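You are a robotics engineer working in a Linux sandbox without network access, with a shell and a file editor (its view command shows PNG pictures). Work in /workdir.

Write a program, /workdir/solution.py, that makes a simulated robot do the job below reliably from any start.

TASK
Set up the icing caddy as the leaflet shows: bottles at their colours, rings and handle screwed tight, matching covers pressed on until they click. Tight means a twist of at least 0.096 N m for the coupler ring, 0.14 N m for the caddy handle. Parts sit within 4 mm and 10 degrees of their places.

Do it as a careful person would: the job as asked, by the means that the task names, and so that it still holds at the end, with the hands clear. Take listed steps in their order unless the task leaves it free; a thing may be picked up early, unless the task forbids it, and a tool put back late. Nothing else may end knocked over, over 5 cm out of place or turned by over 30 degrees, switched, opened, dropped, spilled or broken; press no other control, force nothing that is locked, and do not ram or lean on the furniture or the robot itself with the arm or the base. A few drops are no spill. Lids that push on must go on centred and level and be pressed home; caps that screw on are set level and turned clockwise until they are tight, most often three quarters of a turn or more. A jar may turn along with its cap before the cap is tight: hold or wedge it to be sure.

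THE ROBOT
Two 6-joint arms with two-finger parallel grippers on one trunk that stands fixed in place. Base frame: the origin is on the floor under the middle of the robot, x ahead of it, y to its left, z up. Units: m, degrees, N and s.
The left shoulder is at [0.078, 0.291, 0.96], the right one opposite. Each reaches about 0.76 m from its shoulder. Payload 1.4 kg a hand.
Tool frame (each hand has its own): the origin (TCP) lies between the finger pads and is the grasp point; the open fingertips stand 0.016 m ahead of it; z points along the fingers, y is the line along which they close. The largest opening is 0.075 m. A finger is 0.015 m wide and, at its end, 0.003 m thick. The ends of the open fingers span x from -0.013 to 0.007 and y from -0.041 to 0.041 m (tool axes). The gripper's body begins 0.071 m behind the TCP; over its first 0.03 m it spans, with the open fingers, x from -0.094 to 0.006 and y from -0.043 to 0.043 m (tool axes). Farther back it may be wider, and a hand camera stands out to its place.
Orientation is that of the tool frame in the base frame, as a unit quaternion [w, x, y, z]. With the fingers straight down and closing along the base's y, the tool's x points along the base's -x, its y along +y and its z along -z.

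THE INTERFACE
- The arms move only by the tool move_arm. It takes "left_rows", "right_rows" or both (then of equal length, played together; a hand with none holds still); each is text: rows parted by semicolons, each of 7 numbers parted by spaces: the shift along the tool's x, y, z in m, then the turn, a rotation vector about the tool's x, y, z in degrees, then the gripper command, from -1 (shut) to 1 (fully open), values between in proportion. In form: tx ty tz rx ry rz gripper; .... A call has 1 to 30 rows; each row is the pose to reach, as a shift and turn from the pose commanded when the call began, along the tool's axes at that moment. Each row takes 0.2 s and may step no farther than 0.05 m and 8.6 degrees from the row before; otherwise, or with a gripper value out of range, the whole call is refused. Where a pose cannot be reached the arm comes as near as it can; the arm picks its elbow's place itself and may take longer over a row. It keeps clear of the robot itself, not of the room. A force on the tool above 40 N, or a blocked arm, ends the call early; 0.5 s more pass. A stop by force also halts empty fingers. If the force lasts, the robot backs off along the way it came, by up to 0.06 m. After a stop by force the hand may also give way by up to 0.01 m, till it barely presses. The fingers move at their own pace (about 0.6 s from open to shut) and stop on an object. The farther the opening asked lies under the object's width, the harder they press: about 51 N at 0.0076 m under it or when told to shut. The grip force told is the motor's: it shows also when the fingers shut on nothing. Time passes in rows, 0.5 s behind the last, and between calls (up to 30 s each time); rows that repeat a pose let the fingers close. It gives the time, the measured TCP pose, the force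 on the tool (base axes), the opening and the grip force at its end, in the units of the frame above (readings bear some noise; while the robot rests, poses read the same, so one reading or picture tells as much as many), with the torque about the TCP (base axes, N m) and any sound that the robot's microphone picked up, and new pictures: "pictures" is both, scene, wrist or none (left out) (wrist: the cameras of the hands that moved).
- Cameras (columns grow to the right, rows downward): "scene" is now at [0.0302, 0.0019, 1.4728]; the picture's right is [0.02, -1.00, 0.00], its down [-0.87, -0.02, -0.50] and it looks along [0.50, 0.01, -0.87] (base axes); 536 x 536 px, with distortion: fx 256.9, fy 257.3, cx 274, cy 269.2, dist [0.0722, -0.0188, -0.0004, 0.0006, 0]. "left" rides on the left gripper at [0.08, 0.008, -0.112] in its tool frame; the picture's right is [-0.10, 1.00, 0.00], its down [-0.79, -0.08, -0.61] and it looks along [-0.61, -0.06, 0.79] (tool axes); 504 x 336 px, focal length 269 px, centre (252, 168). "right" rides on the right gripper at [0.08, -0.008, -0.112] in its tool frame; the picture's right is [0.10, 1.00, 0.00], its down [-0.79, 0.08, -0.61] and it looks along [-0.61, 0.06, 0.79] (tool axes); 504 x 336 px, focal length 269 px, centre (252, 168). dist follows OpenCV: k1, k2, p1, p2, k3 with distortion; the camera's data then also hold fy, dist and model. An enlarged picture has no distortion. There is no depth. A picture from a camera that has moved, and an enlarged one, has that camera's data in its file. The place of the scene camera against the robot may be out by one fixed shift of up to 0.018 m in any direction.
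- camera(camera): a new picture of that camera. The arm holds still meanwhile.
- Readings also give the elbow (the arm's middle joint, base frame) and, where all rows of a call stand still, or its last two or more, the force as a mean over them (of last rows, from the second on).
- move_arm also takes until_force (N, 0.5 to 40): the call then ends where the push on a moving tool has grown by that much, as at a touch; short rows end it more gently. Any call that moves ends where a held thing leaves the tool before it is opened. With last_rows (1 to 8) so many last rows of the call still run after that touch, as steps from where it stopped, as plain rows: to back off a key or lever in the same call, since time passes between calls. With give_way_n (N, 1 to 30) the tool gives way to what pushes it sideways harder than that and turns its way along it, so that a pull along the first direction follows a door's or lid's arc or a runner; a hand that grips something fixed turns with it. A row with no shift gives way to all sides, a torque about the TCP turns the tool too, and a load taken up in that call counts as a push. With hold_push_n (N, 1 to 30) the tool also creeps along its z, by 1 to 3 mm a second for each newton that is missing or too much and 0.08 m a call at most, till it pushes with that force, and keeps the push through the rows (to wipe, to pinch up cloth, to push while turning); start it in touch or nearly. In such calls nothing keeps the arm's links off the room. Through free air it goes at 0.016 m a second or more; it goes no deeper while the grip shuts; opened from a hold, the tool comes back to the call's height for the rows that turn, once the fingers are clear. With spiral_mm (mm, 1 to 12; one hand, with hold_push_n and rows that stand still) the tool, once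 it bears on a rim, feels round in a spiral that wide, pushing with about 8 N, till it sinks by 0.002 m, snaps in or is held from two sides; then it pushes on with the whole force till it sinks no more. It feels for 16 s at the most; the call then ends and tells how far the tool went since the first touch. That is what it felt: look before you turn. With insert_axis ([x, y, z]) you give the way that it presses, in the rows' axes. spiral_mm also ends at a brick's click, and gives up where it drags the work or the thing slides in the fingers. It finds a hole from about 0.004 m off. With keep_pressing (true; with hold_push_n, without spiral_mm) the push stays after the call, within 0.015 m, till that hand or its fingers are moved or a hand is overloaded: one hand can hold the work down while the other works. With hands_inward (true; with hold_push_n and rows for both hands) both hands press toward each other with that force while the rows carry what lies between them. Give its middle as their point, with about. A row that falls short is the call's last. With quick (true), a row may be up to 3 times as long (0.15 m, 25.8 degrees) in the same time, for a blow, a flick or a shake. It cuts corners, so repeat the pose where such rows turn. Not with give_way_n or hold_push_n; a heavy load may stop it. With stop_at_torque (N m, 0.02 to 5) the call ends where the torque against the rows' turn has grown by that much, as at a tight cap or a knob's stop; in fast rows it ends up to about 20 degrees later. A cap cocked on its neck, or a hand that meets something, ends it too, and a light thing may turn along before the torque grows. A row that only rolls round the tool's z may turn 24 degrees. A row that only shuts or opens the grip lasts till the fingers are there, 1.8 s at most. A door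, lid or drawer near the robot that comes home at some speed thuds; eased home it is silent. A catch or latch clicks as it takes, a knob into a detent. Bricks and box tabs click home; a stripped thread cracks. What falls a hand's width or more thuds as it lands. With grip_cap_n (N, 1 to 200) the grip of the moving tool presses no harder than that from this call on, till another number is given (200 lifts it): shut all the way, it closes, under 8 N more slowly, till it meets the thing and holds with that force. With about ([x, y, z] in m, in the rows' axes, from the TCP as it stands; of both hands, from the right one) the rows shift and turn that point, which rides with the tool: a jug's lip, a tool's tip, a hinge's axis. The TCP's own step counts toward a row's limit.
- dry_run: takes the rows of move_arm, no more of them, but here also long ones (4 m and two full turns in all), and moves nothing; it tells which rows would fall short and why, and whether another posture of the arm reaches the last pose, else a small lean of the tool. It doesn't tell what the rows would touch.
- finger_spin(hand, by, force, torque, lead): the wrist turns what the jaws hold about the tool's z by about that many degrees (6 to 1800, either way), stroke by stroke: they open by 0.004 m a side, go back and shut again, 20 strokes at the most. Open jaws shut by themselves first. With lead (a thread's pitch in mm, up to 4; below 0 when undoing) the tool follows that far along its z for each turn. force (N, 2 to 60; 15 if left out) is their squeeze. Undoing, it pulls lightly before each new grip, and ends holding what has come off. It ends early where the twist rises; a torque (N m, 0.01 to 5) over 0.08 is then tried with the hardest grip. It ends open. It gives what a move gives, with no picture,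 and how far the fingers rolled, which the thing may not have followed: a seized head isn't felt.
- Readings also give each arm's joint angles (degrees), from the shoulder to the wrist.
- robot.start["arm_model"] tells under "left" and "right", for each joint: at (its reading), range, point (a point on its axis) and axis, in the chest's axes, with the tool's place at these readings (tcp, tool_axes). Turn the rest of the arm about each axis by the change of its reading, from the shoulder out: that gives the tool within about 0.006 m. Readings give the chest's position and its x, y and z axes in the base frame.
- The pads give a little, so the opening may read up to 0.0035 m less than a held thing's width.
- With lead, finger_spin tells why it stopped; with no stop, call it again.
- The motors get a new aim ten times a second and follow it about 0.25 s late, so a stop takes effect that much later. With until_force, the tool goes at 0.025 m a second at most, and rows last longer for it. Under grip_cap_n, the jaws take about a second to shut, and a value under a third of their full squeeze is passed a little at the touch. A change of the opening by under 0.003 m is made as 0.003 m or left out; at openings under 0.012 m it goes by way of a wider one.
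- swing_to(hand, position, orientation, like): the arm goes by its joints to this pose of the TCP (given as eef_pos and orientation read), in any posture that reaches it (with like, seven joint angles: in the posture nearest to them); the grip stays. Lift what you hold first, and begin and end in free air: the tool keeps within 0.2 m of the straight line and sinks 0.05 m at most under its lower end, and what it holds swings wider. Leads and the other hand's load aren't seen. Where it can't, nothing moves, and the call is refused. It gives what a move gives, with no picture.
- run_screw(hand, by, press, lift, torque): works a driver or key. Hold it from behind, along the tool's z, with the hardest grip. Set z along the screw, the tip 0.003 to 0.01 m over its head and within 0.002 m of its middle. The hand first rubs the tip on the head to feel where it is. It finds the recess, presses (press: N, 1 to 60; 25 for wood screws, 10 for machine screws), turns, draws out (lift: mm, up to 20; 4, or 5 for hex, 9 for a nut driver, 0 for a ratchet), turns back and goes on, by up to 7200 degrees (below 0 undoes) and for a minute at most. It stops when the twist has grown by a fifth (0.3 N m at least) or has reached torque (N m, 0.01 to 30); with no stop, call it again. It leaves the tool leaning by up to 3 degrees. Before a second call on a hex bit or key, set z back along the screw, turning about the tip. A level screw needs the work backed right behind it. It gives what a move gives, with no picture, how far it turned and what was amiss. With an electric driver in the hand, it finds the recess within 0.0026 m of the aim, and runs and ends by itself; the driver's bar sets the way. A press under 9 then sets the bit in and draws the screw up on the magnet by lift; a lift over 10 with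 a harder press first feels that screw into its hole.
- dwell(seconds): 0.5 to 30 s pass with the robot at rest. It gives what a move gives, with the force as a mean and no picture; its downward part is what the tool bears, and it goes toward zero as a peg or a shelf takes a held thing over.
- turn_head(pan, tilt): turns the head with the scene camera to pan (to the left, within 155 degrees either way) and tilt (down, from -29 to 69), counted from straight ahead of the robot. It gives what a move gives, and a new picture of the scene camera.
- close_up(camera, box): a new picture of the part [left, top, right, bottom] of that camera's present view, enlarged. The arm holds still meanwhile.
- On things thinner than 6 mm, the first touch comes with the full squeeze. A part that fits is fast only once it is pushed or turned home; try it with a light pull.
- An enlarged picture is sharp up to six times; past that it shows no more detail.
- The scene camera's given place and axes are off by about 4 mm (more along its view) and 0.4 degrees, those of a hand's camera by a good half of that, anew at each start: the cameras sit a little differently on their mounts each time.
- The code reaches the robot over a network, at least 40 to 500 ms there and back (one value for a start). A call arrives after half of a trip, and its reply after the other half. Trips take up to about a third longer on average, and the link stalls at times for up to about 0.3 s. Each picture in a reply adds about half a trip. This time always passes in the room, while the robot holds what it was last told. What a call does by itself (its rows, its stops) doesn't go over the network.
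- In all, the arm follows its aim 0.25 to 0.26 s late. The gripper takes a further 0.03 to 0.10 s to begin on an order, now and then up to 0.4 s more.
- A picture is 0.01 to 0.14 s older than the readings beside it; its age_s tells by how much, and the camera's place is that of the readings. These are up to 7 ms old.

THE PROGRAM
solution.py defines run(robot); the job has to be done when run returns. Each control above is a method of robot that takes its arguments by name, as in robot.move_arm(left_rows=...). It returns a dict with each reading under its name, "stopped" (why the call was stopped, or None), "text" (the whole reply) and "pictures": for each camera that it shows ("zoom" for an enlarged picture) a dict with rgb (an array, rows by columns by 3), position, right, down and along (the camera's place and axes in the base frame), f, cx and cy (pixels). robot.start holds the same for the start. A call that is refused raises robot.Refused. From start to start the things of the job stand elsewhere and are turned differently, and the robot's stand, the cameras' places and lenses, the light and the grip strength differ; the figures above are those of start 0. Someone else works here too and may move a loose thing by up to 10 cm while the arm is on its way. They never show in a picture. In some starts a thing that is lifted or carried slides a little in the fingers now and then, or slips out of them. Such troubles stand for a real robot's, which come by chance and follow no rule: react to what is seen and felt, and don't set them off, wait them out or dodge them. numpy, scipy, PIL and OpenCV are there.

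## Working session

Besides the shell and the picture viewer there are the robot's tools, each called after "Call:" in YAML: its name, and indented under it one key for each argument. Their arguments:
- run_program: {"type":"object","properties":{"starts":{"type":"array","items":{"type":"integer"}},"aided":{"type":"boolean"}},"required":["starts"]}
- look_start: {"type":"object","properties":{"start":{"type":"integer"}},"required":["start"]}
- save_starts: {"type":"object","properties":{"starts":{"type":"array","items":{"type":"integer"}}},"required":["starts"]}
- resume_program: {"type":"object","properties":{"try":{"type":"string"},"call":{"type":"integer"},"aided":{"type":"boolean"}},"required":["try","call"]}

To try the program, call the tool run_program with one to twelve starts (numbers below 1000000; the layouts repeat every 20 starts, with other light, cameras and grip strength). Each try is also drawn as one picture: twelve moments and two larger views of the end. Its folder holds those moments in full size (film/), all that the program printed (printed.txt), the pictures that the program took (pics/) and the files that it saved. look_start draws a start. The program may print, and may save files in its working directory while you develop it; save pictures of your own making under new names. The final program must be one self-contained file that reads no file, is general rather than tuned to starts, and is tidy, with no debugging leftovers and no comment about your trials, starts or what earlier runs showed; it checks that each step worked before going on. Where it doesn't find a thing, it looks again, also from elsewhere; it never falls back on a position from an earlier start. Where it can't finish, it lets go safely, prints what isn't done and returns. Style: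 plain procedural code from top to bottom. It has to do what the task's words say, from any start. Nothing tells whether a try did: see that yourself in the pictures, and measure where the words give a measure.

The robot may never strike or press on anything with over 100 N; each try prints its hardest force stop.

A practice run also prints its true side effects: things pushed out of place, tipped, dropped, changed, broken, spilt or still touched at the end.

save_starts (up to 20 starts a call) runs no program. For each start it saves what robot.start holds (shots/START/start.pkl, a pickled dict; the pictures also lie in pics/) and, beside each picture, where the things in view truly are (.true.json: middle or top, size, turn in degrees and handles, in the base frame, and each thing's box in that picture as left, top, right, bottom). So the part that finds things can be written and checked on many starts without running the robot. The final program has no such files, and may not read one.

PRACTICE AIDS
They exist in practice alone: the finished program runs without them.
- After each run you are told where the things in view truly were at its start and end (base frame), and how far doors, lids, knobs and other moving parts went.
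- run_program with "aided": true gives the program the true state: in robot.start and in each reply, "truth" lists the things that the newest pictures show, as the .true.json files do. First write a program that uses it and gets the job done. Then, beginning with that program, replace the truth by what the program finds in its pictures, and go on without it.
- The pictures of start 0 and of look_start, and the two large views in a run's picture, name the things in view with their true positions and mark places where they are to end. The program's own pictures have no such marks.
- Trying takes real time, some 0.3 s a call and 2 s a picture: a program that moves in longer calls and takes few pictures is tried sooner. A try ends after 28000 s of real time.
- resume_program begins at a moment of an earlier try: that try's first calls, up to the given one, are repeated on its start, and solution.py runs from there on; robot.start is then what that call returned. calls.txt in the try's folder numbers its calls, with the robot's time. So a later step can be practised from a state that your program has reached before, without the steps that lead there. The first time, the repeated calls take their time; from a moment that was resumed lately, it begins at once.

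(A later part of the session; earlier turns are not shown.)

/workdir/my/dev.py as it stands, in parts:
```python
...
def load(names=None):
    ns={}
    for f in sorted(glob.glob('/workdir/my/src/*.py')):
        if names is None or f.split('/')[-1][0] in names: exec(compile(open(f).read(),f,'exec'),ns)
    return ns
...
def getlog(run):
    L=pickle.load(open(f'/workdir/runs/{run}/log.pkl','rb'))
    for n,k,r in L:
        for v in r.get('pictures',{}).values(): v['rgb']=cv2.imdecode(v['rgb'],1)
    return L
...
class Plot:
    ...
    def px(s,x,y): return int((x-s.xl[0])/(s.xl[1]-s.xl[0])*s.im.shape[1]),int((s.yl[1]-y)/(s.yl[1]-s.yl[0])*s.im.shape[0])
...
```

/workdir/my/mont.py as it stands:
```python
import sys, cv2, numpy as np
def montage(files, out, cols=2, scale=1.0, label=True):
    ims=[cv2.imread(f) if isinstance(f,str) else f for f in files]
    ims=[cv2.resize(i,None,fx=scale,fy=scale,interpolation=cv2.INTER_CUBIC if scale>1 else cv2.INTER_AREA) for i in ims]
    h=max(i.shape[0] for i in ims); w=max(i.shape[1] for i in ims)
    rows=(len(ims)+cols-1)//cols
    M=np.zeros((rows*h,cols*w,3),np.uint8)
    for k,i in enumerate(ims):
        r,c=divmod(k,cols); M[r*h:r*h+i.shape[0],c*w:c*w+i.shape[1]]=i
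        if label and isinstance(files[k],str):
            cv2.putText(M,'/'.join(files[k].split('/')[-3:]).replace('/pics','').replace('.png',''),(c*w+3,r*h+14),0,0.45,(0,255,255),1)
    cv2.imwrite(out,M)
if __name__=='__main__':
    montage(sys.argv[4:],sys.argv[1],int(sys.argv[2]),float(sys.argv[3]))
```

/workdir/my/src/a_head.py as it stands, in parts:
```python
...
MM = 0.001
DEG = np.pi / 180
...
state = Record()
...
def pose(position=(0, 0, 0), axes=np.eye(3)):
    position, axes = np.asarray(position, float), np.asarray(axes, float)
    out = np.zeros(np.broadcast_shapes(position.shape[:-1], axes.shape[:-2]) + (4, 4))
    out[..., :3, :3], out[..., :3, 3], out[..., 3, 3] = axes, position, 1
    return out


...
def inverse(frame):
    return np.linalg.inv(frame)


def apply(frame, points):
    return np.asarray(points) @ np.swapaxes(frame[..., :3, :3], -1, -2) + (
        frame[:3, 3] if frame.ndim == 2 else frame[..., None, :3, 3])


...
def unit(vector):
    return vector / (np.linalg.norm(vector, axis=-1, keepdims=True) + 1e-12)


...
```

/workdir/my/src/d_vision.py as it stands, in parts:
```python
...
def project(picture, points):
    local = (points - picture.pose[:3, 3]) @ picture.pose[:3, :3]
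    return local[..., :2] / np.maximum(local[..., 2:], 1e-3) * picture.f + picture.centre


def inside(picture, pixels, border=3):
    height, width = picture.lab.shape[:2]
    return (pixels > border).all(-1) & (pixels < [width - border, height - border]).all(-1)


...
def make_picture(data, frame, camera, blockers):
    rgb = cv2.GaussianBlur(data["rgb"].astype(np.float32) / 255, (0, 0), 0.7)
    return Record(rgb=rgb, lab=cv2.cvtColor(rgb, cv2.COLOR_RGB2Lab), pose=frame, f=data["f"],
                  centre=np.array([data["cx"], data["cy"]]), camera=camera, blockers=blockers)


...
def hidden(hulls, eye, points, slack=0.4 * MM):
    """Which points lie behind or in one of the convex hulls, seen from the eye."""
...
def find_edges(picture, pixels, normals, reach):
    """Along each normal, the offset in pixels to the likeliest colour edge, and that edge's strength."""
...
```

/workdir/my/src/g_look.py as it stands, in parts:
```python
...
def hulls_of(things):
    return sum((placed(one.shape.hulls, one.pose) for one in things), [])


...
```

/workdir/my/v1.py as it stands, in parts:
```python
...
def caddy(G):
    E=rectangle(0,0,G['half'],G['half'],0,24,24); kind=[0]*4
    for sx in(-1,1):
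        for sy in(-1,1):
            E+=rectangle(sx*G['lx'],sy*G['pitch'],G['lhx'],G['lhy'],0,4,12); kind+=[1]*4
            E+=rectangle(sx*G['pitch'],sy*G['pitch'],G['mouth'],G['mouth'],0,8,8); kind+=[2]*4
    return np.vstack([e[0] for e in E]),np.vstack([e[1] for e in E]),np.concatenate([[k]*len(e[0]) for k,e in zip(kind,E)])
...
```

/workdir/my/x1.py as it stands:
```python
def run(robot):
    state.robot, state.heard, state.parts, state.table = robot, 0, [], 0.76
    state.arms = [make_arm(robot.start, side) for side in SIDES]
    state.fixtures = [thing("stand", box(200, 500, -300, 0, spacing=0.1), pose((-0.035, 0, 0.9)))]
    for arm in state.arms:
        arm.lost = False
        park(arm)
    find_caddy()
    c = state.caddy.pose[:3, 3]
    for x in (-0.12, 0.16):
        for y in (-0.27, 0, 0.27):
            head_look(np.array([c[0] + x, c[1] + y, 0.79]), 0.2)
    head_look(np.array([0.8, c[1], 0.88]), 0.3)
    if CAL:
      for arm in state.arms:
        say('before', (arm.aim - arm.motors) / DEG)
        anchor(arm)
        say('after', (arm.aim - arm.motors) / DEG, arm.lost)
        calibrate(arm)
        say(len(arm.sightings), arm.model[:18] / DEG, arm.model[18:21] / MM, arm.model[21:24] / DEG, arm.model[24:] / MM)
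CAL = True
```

View /workdir/tmp/a.png

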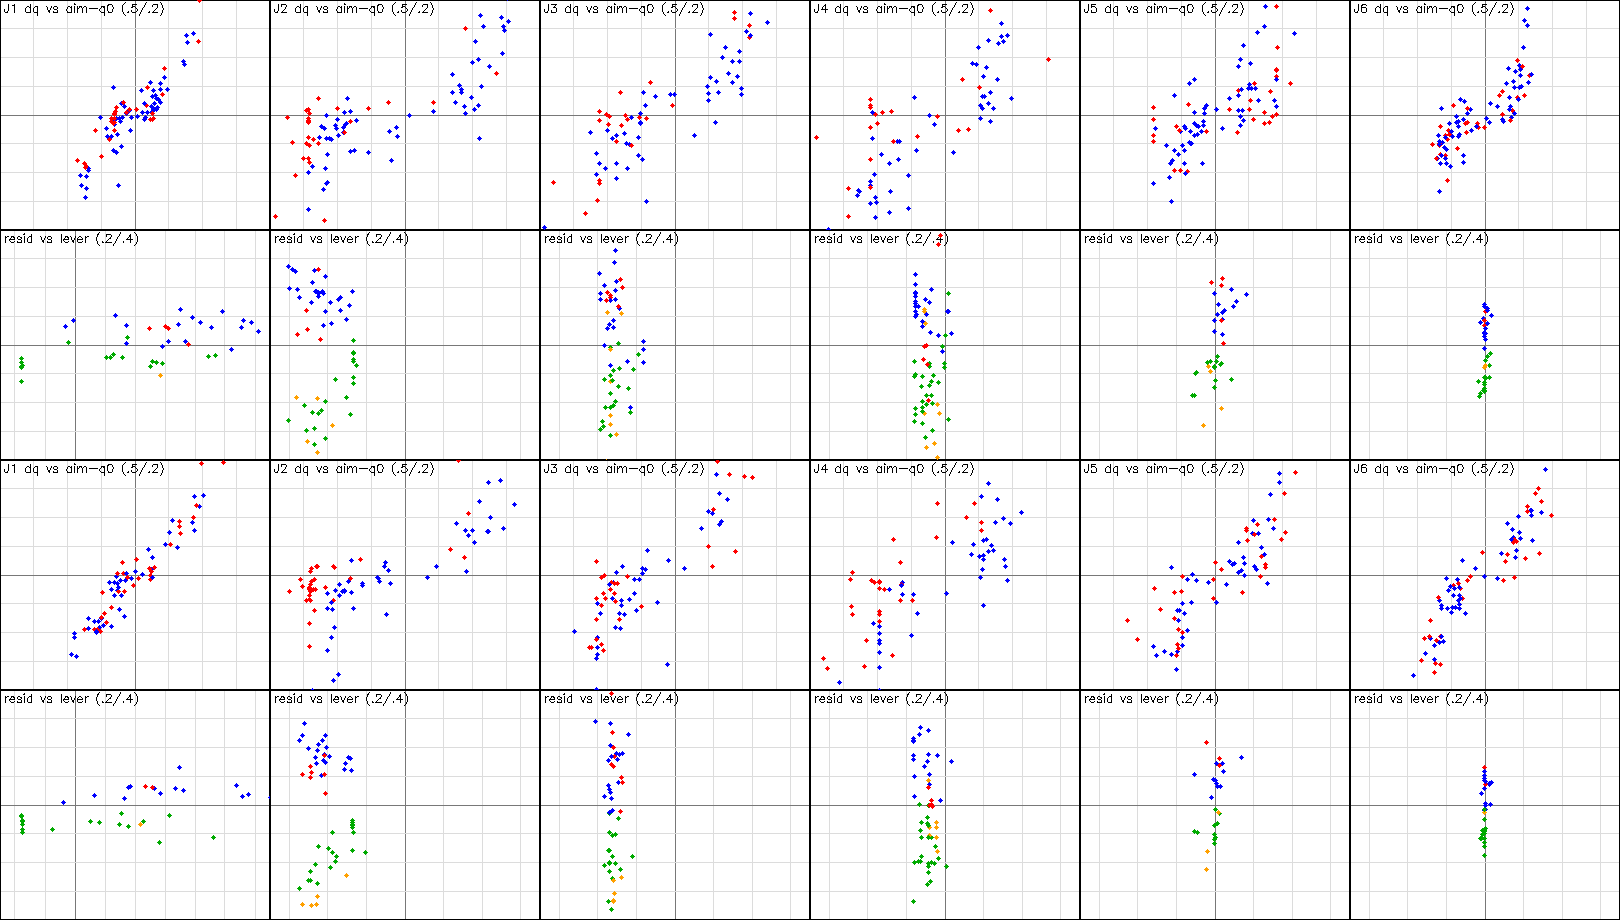

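```bash
cd /workdir; cat > my/t2.py <<'E'
from dev import *
ns=load('abcdefgh'); globals().update({k:v for k,v in ns.items() if not k.startswith('__')})
L=getlog('013_start19')
print({k:v for k,v in L[88][2].items() if k not in('text','truth','pictures')}); print(L[88][2]['text'][:700])
print({k:v for k,v in L[84][2]['pictures']['zoom'].items() if k!='rgb'}, [k for k in L[84][2]])
# tray geometry from calibration views
rows=[]
for run,ck in (('013_start19',60),('013_start7',None)):
    L=getlog(run); import os; ck=min(int(f[:-4]) for f in os.listdir(f'../runs/{run}/ck'))
    state.__dict__.update(pickle.load(open(f'../runs/{run}/ck/{ck}.pkl','rb'))); C=state.caddy.pose
    for arm in state.arms:
        print(arm.model[:6]/DEG,arm.model[6:12]/DEG,arm.model[18:21]/MM,arm.model[24:]/MM)
        calls=[r for n,k,r in L[:ck] if n=='close_up' and k['camera']==arm.side]
        for r,(motors,play,seen,(cam,_),w) in zip(calls,arm.sightings):
            p=make_picture(r['pictures']['zoom'],C@inverse(seen)@cam,arm.side,[])
            for ei,(p0,p1,n) in enumerate([((141.9,-330,-30),(141.9,330,-30),(1,0,0)),((-97.1,-330,-30),(-97.1,330,-30),(1,0,0))]):
                P=apply(C,np.linspace(p0,p1,200)*MM); px=project(p,P); ok=inside(p,px,14)&~hidden(hulls_of(state.parts+[state.caddy]),p.pose[:3,3],P)
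                if ok.sum()<20: continue
                a=unit(px[ok][-1]-px[ok][0]); nn=np.array([a[1],-a[0]])
                o,s=find_edges(p,px[ok],np.tile(nn,(ok.sum(),1)),5); g=s>3
                if g.sum()<15: continue
                kx=((project(p,P+[MM,0,0])-px)@nn)[ok][g]; kz=((project(p,P+[0,0,MM])-px)@nn)[ok][g]
                rows.append((ei,np.median(o[g]/kx),np.median(kz/kx)))
rows=np.array(rows)
for ei in (0,1):
    r=rows[rows[:,0]==ei]; f=least_squares(lambda x:x[0]+x[1]*r[:,2]-r[:,1],[0,0],loss='soft_l1',f_scale=.3); print(ei,len(r),'dx,dz',f.x,np.median(abs(f.fun)),r[:,2].min(),r[:,2].max())
E
cd my; python3 t2.py
```

```text
{'stopped': None, 't': 180.9, 'left_eef_pos': [0.405, -0.0174, 0.8642], 'left_orientation': [0.235, 0.389, 0.884, -0.107], 'left_contact_force': [-1.6, 1.9, 0.9], 'left_ft_torque': [0.0, -0.04, -0.03], 'left_gripper_width': 0.009, 'left_grip_force': 38.7, 'left_joint angles': [41.9, 30.2, 0.0, 95.3, 24.7, 86.9, -4.7], 'left_elbow': [0.1741, 0.198, 1.188], 'right_eef_pos': [0.3352, -0.3962, 1.1974], 'right_orientation': [0.418, 0.167, 0.891, -0.057], 'right_contact_force': [0.1, -0.2, 0.2], 'right_ft_torque': [-0.02, -0.02, 0.03], 'right_gripper_width': 0.075, 'right_grip_force': 0.0, 'right_joint angles': [-20.3, -15.3, 0.0, 76.4, 69.0, 88.5, 1.6], 'right_elbow': [0.014, -0.283, 1.2147], "left joints allow a turn about the tool's z of": [110.0, -120.0], 'chest position': [-0.0, 0.0, 0.9601], 'chest axes': [[1.0, 0.0, 0.0], [0.0, 1.0, 0.0], [0.0, 0.0, 1.0]], 'head pan, tilt': [0.0, 54.9]}
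t: 180.9
left_eef_pos: [0.405, -0.0174, 0.8642]
left_orientation: [0.235, 0.389, 0.884, -0.107]
left_contact_force: [-1.6, 1.9, 0.9]
left_ft_torque: [0.0, -0.04, -0.03]
left_gripper_width: 0.009
left_grip_force: 38.7
left_joint angles: [41.9, 30.2, 0.0, 95.3, 24.7, 86.9, -4.7]
left_elbow: [0.1741, 0.198, 1.188]
right_eef_pos: [0.3352, -0.3962, 1.1974]
right_orientation: [0.418, 0.167, 0.891, -0.057]
right_contact_force: [0.1, -0.2, 0.2]
right_ft_torque: [-0.02, -0.02, 0.03]
right_gripper_width: 0.075
right_grip_force: 0.0
right_joint angles: [-20.3, -15.3, 0.0, 76.4, 69.0, 88.5, 1.6]
right_elbow: [0.014, -0.283, 1.2147]
left joints allow a turn about the tool's z of: [110.0, -120.0]
chest po
{'position': array([0.3295, 0.0809, 0.9236]), 'right': array([0.7924, 0.6087, 0.0396]), 'down': array([ 0.2049, -0.3268,  0.9227]), 'along': array([ 0.5745, -0.723 , -0.3836]), 'f': 355.3, 'cx': 257.3, 'cy': 221.7, 'age_s': 0.082} ['stopped', 'text', '1.32 times; it has an f, cx and cy of its own', 'truth', 'pictures']
[ 0.3453 -0.7524  0.5819 -1.1813  1.3383  2.1894] [ 0.     -1.4056 -0.2879  0.097   0.198   0.3976] [-0.154   2.5392  2.1636] [-1.0311 -9.9535 11.6052]
[ 0.0834 -0.5015 -0.7866  1.0132  1.6183 -1.3372] [-0.     -0.5286  0.527  -0.8872  2.0821 -0.9901] [-2.2431  1.3001 -4.8387] [-1.0933 -4.2148  1.972 ]
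[-0.0726 -0.1586  0.787   0.5134  0.3456  0.9303] [ 0.     -0.5458  0.5611 -0.3404  0.4016 -1.9652] [-1.4743 -1.1631 -1.3283] [ 13.1807 -11.4019   5.6642]
[-0.4281  0.3075  0.1184  0.8858 -1.4372  4.5166] [ 0.     -0.3303 -0.5263  0.0604 -0.2139 -0.7137] [ 2.5482 -1.8227 -0.3215] [ 12.9274 -17.965    6.9586]
0 36 dx,dz [ 2.1107 -2.8738] 0.6224594920259374 0.2585943087203394 1.869900277121491
1 21 dx,dz [ 1.8388 -3.7123] 0.8394262113680442 -0.4858505428739942 0.9602306070509855
```

```bash
cd /workdir && wc -l my/src/*.py my/*.py && cat my/build.sh
```

```text
    81 my/src/a_head.py
    68 my/src/b_shapes.py
    48 my/src/c_kit.py
   164 my/src/d_vision.py
   193 my/src/e_arm.py
   130 my/src/f_room.py
   109 my/src/g_look.py
   177 my/src/h_find.py
   134 my/src/i_plan.py
   176 my/src/j_hand.py
    64 my/src/k_job.py
    55 my/dbg.py
    80 my/dev.py
    35 my/e1.py
    41 my/e2.py
    19 my/e3.py
    27 my/e4.py
    26 my/kin0.py
    37 my/kin1.py
    72 my/lib0.py
    16 my/list.py
    14 my/mont.py
     5 my/resume.py
    24 my/t.py
    26 my/t2.py
    24 my/t_find.py
    35 my/t_plan.py
    14 my/v0.py
    75 my/v1.py
    21 my/x1.py
  1990 total
#!/bin/bash
# build.sh            -> final program; build.sh dbg -> with logging; build.sh x1 -> experiment my/x1.py with logging
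cd /workdir
if [ -z "$1" ]; then cat my/src/*.py > solution.py
elif [ "$1" = dbg ]; then cat my/src/*.py my/dbg.py > solution.py
else cat my/src/*.py my/$1.py my/dbg.py > solution.py; fi
python3 -m pyflakes solution.py 2>/dev/null | head; python3 -c "import ast;ast.parse(open('/workdir/solution.py').read())"; wc -l solution.py
```

```bash
cd /workdir && cat my/src/a_head.py my/src/b_shapes.py my/src/c_kit.py
```

```text
"""Sets up the icing caddy: brush, bottles, tips, rings, covers and handle, in the leaflet's order.

All poses are 4 x 4 matrices in metres. The world frame is the base frame as the head camera sees it.
A part's frame lies in the middle of its foot with z along its axis; the caddy's lies in the middle of its top.
"""
import functools
from types import SimpleNamespace as Record

import cv2
import numpy as np
from scipy.optimize import least_squares, linear_sum_assignment
from scipy.sparse.csgraph import dijkstra
from scipy.spatial import ConvexHull
from scipy.spatial.transform import Rotation

MM = 0.001
DEG = np.pi / 180
UP = np.array([0.0, 0.0, 1.0])
SIDES = {"left": 1, "right": -1}

state = Record()


class Trouble(Exception):
    """A step did not work; the caller looks again and tries anew."""


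# ---------------------------------------------------------------- poses

def pose(position=(0, 0, 0), axes=np.eye(3)):
    position, axes = np.asarray(position, float), np.asarray(axes, float)
    out = np.zeros(np.broadcast_shapes(position.shape[:-1], axes.shape[:-2]) + (4, 4))
    out[..., :3, :3], out[..., :3, 3], out[..., 3, 3] = axes, position, 1
    return out


def turn(vector):
    vector = np.array(vector, float)
    return Rotation.from_rotvec(vector.reshape(-1, 3)).as_matrix().reshape(vector.shape + (3,))


def turn_vector(axes):
    return Rotation.from_matrix(axes).as_rotvec()


def inverse(frame):
    return np.linalg.inv(frame)


def apply(frame, points):
    return np.asarray(points) @ np.swapaxes(frame[..., :3, :3], -1, -2) + (
        frame[:3, 3] if frame.ndim == 2 else frame[..., None, :3, 3])


def shifted(frame, shift):
    return pose(shift) @ frame


def turned(frame, vector, pivot):
    axes = turn(vector)
    return pose(pivot - axes @ pivot, axes) @ frame


def unit(vector):
    return vector / (np.linalg.norm(vector, axis=-1, keepdims=True) + 1e-12)


def norm(vector):
    return np.linalg.norm(vector, axis=-1)


def between(a, b):
    """The shortest turn that lays direction a on direction b."""
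    axis = np.cross(a, b)
    return unit(axis) * np.arctan2(norm(axis), a @ b)


def tilt_of(frame):
    return np.arccos(np.clip(frame[2, 2], -1, 1))


# ---------------------------------------------------------------- shapes

def sections(rows, count, stretch):
    """Cross-sections (height, half width[, corner radius]) in mm, as rings of points."""
    angle = (np.arange(count) + 0.5) * 2 * np.pi / count
    cos, sin = np.cos(angle), np.sin(angle)
    rings = []
    for row in rows:
        height, half, corner = row[0], row[1], row[-1]
        rings.append(np.column_stack([np.sign(cos) * (half - corner) + corner * cos,
                                      np.sign(sin) * (half - corner + stretch) + corner * sin,
                                      np.full(count, height)]))
    return np.array(rings) * MM


def strokes(start, end, first, second, sharp, spacing):
    """Samples of straight edges: point, direction, the normals of the two faces, sharpness."""
    length = norm(end - start)
    count = np.maximum(np.round(length / spacing), 1).astype(int)
    edge = np.repeat(np.arange(len(start)), count)
    share = (np.arange(len(edge)) - (np.cumsum(count) - count)[edge] + 0.5) / count[edge]
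    table = np.column_stack([start, unit(end - start), first, second, sharp])[edge]
    table[:, :3] += (end - start)[edge] * share[:, None]
    return table[length[edge] > 0.2 * MM]


def loft_edges(rows, stretch, spacing):
    rings = sections(rows, 12 if rows[0][-1] < 1 < rows[0][1] else 40 if rows[0][1] > 6 else 20, stretch)
    following = np.roll(rings, -1, axis=1)
    faces = unit(np.cross(following[1:] - rings[:-1], rings[1:] - following[:-1]))
    caps = np.concatenate([np.broadcast_to(-UP, faces[:1].shape), faces, np.broadcast_to(UP, faces[:1].shape)])
    tables = []
    for edge in ((rings, following, caps[:-1], caps[1:]),
                 (rings[:-1], rings[1:], np.roll(faces, 1, axis=1), faces)):
        start, end, first, second = (part.reshape(-1, 3) for part in edge)
        tables.append(strokes(start, end, first, second, (first * second).sum(1) < 0.6, spacing))
    return np.vstack(tables)


def mark(height, facing, half, corner=None, centre=(0, 0), stretch=0, spacing=2 * MM):
    """An outline on a level face: the rim of a hole or of a label."""
    count = 4 if corner == 0 else max(16, 4 * int(half * 0.8))
    ring = sections([(height, half, half if corner is None else corner)], count, stretch)[0]
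    ring += np.array([*centre, 0]) * MM
    normal = np.tile(UP * facing, (count, 1))
    return strokes(ring, np.roll(ring, -1, axis=0), normal, normal, np.ones(count), spacing)


def hull_planes(points):
    planes = ConvexHull(points).equations
    return planes[np.unique(planes.round(4), axis=0, return_index=True)[1]]


def solid(lofts, marks=(), stretch=0, spacing=2 * MM):
    """A shape made of convex lofts: edges for the cameras, planes and skin points for clearance."""
    edges = np.vstack([loft_edges(rows, stretch, spacing) for rows in lofts] + list(marks))
    pieces = [sections(rows, 12, stretch).reshape(-1, 3) for rows in lofts]
    skin = edges[np.unique(np.round(edges[:, :3] / (9 * MM)), axis=0, return_index=True)[1], :3]
    low, high = edges[:, 2].min(), edges[:, 2].max()
    middle = np.array([0, 0, (low + high) / 2])
    return Record(edges=edges, pieces=pieces, hulls=[hull_planes(piece) for piece in pieces], skin=skin,
                  corners=np.vstack(pieces), height=high, middle=middle, size=norm(edges[:, :3] - middle).max())


def box(half_x, half_y, low, high, marks=(), spacing=4 * MM):
    return solid([[(low, half_x, 0.1), (high, half_x, 0.1)]], marks, half_y - half_x, spacing)


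# ---------------------------------------------------------------- the kit and the gripper (sizes in mm)

SOCKETS = np.array([[42, 42, 0], [42, -42, 0], [-42, 42, 0], [-42, -42, 0]]) * MM
LABELS = SOCKETS * [75 / 42, 1, 0]
BRUSH_HOLE = np.array([-68, 0, 0]) * MM
CADDY_HEIGHT, TRAY_HEIGHT = 30 * MM, 12 * MM

CADDY = solid([[(-30, 85, 0.1), (0, 85, 0.1)]],
              [mark(0, 1, 23.15, 0, socket[:2] / MM, spacing=4 * MM) for socket in SOCKETS]
              + [mark(0, 1, 6.5, 0, label[:2] / MM, 15.5, 4 * MM) for label in LABELS]
              + [mark(0, 1, 7.25, None, BRUSH_HOLE[:2] / MM, spacing=4 * MM)], spacing=5 * MM)
CADDY.edges = CADDY.edges[CADDY.edges[:, 2] > -0.1 * MM]
TRAY = box(119.5, 338, -12, 0, spacing=3 * MM)
HOLDER, PEG = box(14.5, 14.5, 0, 20), solid([[(0, 3.3), (14, 3.3)]])
HOLDER_PLACE, PEG_PLACE = np.array([[32.6, 300, 0], [-72.4, 300, 0]]) * MM
LEAFLET = box(1.5, 210, 0, 300, spacing=8 * MM)

SHAPES = {
    "brush": solid([[(0, 4.8), (74, 4.8)], [(74, 4.8), (81, 5.5), (109, 0.5)]]),
    "bottle": solid([[(0, 20.5, 5), (75, 20.5, 5), (85.4, 14.2, 11)], [(85.4, 14.2), (99.7, 14.2)],
                     [(99.7, 9.7), (107.7, 9.7), (110.7, 6.8)]], [mark(110.7, 1, 4.9)]),
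    "tip": solid([[(0, 13.5), (1.5, 13.5)], [(0, 11.8), (14, 11.8), (38, 4)]], [mark(38, 1, 3.2), mark(0, -1, 10.3)]),
    "ring": solid([[(0, 18.8), (14, 18.8), (16.7, 17.8)]], [mark(16.7, 1, 12.3), mark(0, -1, 15)]),
    "cover": solid([[(0, 15.5), (37, 15.5), (40, 13.5)]], [mark(40, 1, 13.5), mark(0, -1, 13.5)]),
    "handle": solid([[(0, 7.5), (134, 7.5)], [(134, 7.5), (142.8, 15.3), (157.8, 15.3), (160.5, 13.8), (162, 11)]]),
}


def block(rows, spacing):
    """A convex piece of the gripper from rows (z, x from, x to, y from, y to): its planes and its skin."""
    rows = np.array(rows, float)
    counts = np.ceil([np.ptp(rows[:, 1:3]), np.ptp(rows[:, 3:]), np.ptp(rows[:, 0])] / np.float64(spacing))
    share = np.stack(np.meshgrid(*(np.linspace(0, 1, int(count) + 1) for count in counts)), -1).reshape(-1, 3)
    share = share[(share % 1 == 0).any(1)]
    z, x0, x1, y0, y1 = (rows[0] + share[:, 2:] * (rows[1] - rows[0])).T
    skin = np.column_stack([x0 + share[:, 0] * (x1 - x0), y0 + share[:, 1] * (y1 - y0), z]) * MM
    return Record(planes=hull_planes(skin), skin=skin)


FINGER = [block([(16, -6, 7, 0, 3), (-15, -33, 7, 0, 6)], 6),
          block([(-15, -33, 7, 0, 6), (-48, -70, 7, 0, 18)], 11),
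          block([(-48, -70, 7, 0, 18), (-58, -98, 7, 0, 24)], 14),
          block([(-58, -98, 7, 0, 28), (-80, -98, 7, 0, 28)], 22)]
PALM = [block([(-65, -98, 7, -47, 47), (-100, -98, 7, -47, 47)], 13),
        block([(-100, -76, -12, -31, 31), (-205, -76, -12, -31, 31)], 21),
        block([(-121, -12, 78, -14, 14), (-133, -12, 78, -14, 14)], 14),
        block([(-108, 73, 107, -22, 22), (-142, 73, 107, -22, 22)], 15)]
CAMERA_PLACE = np.array([85, 0, -120]) * MM
```

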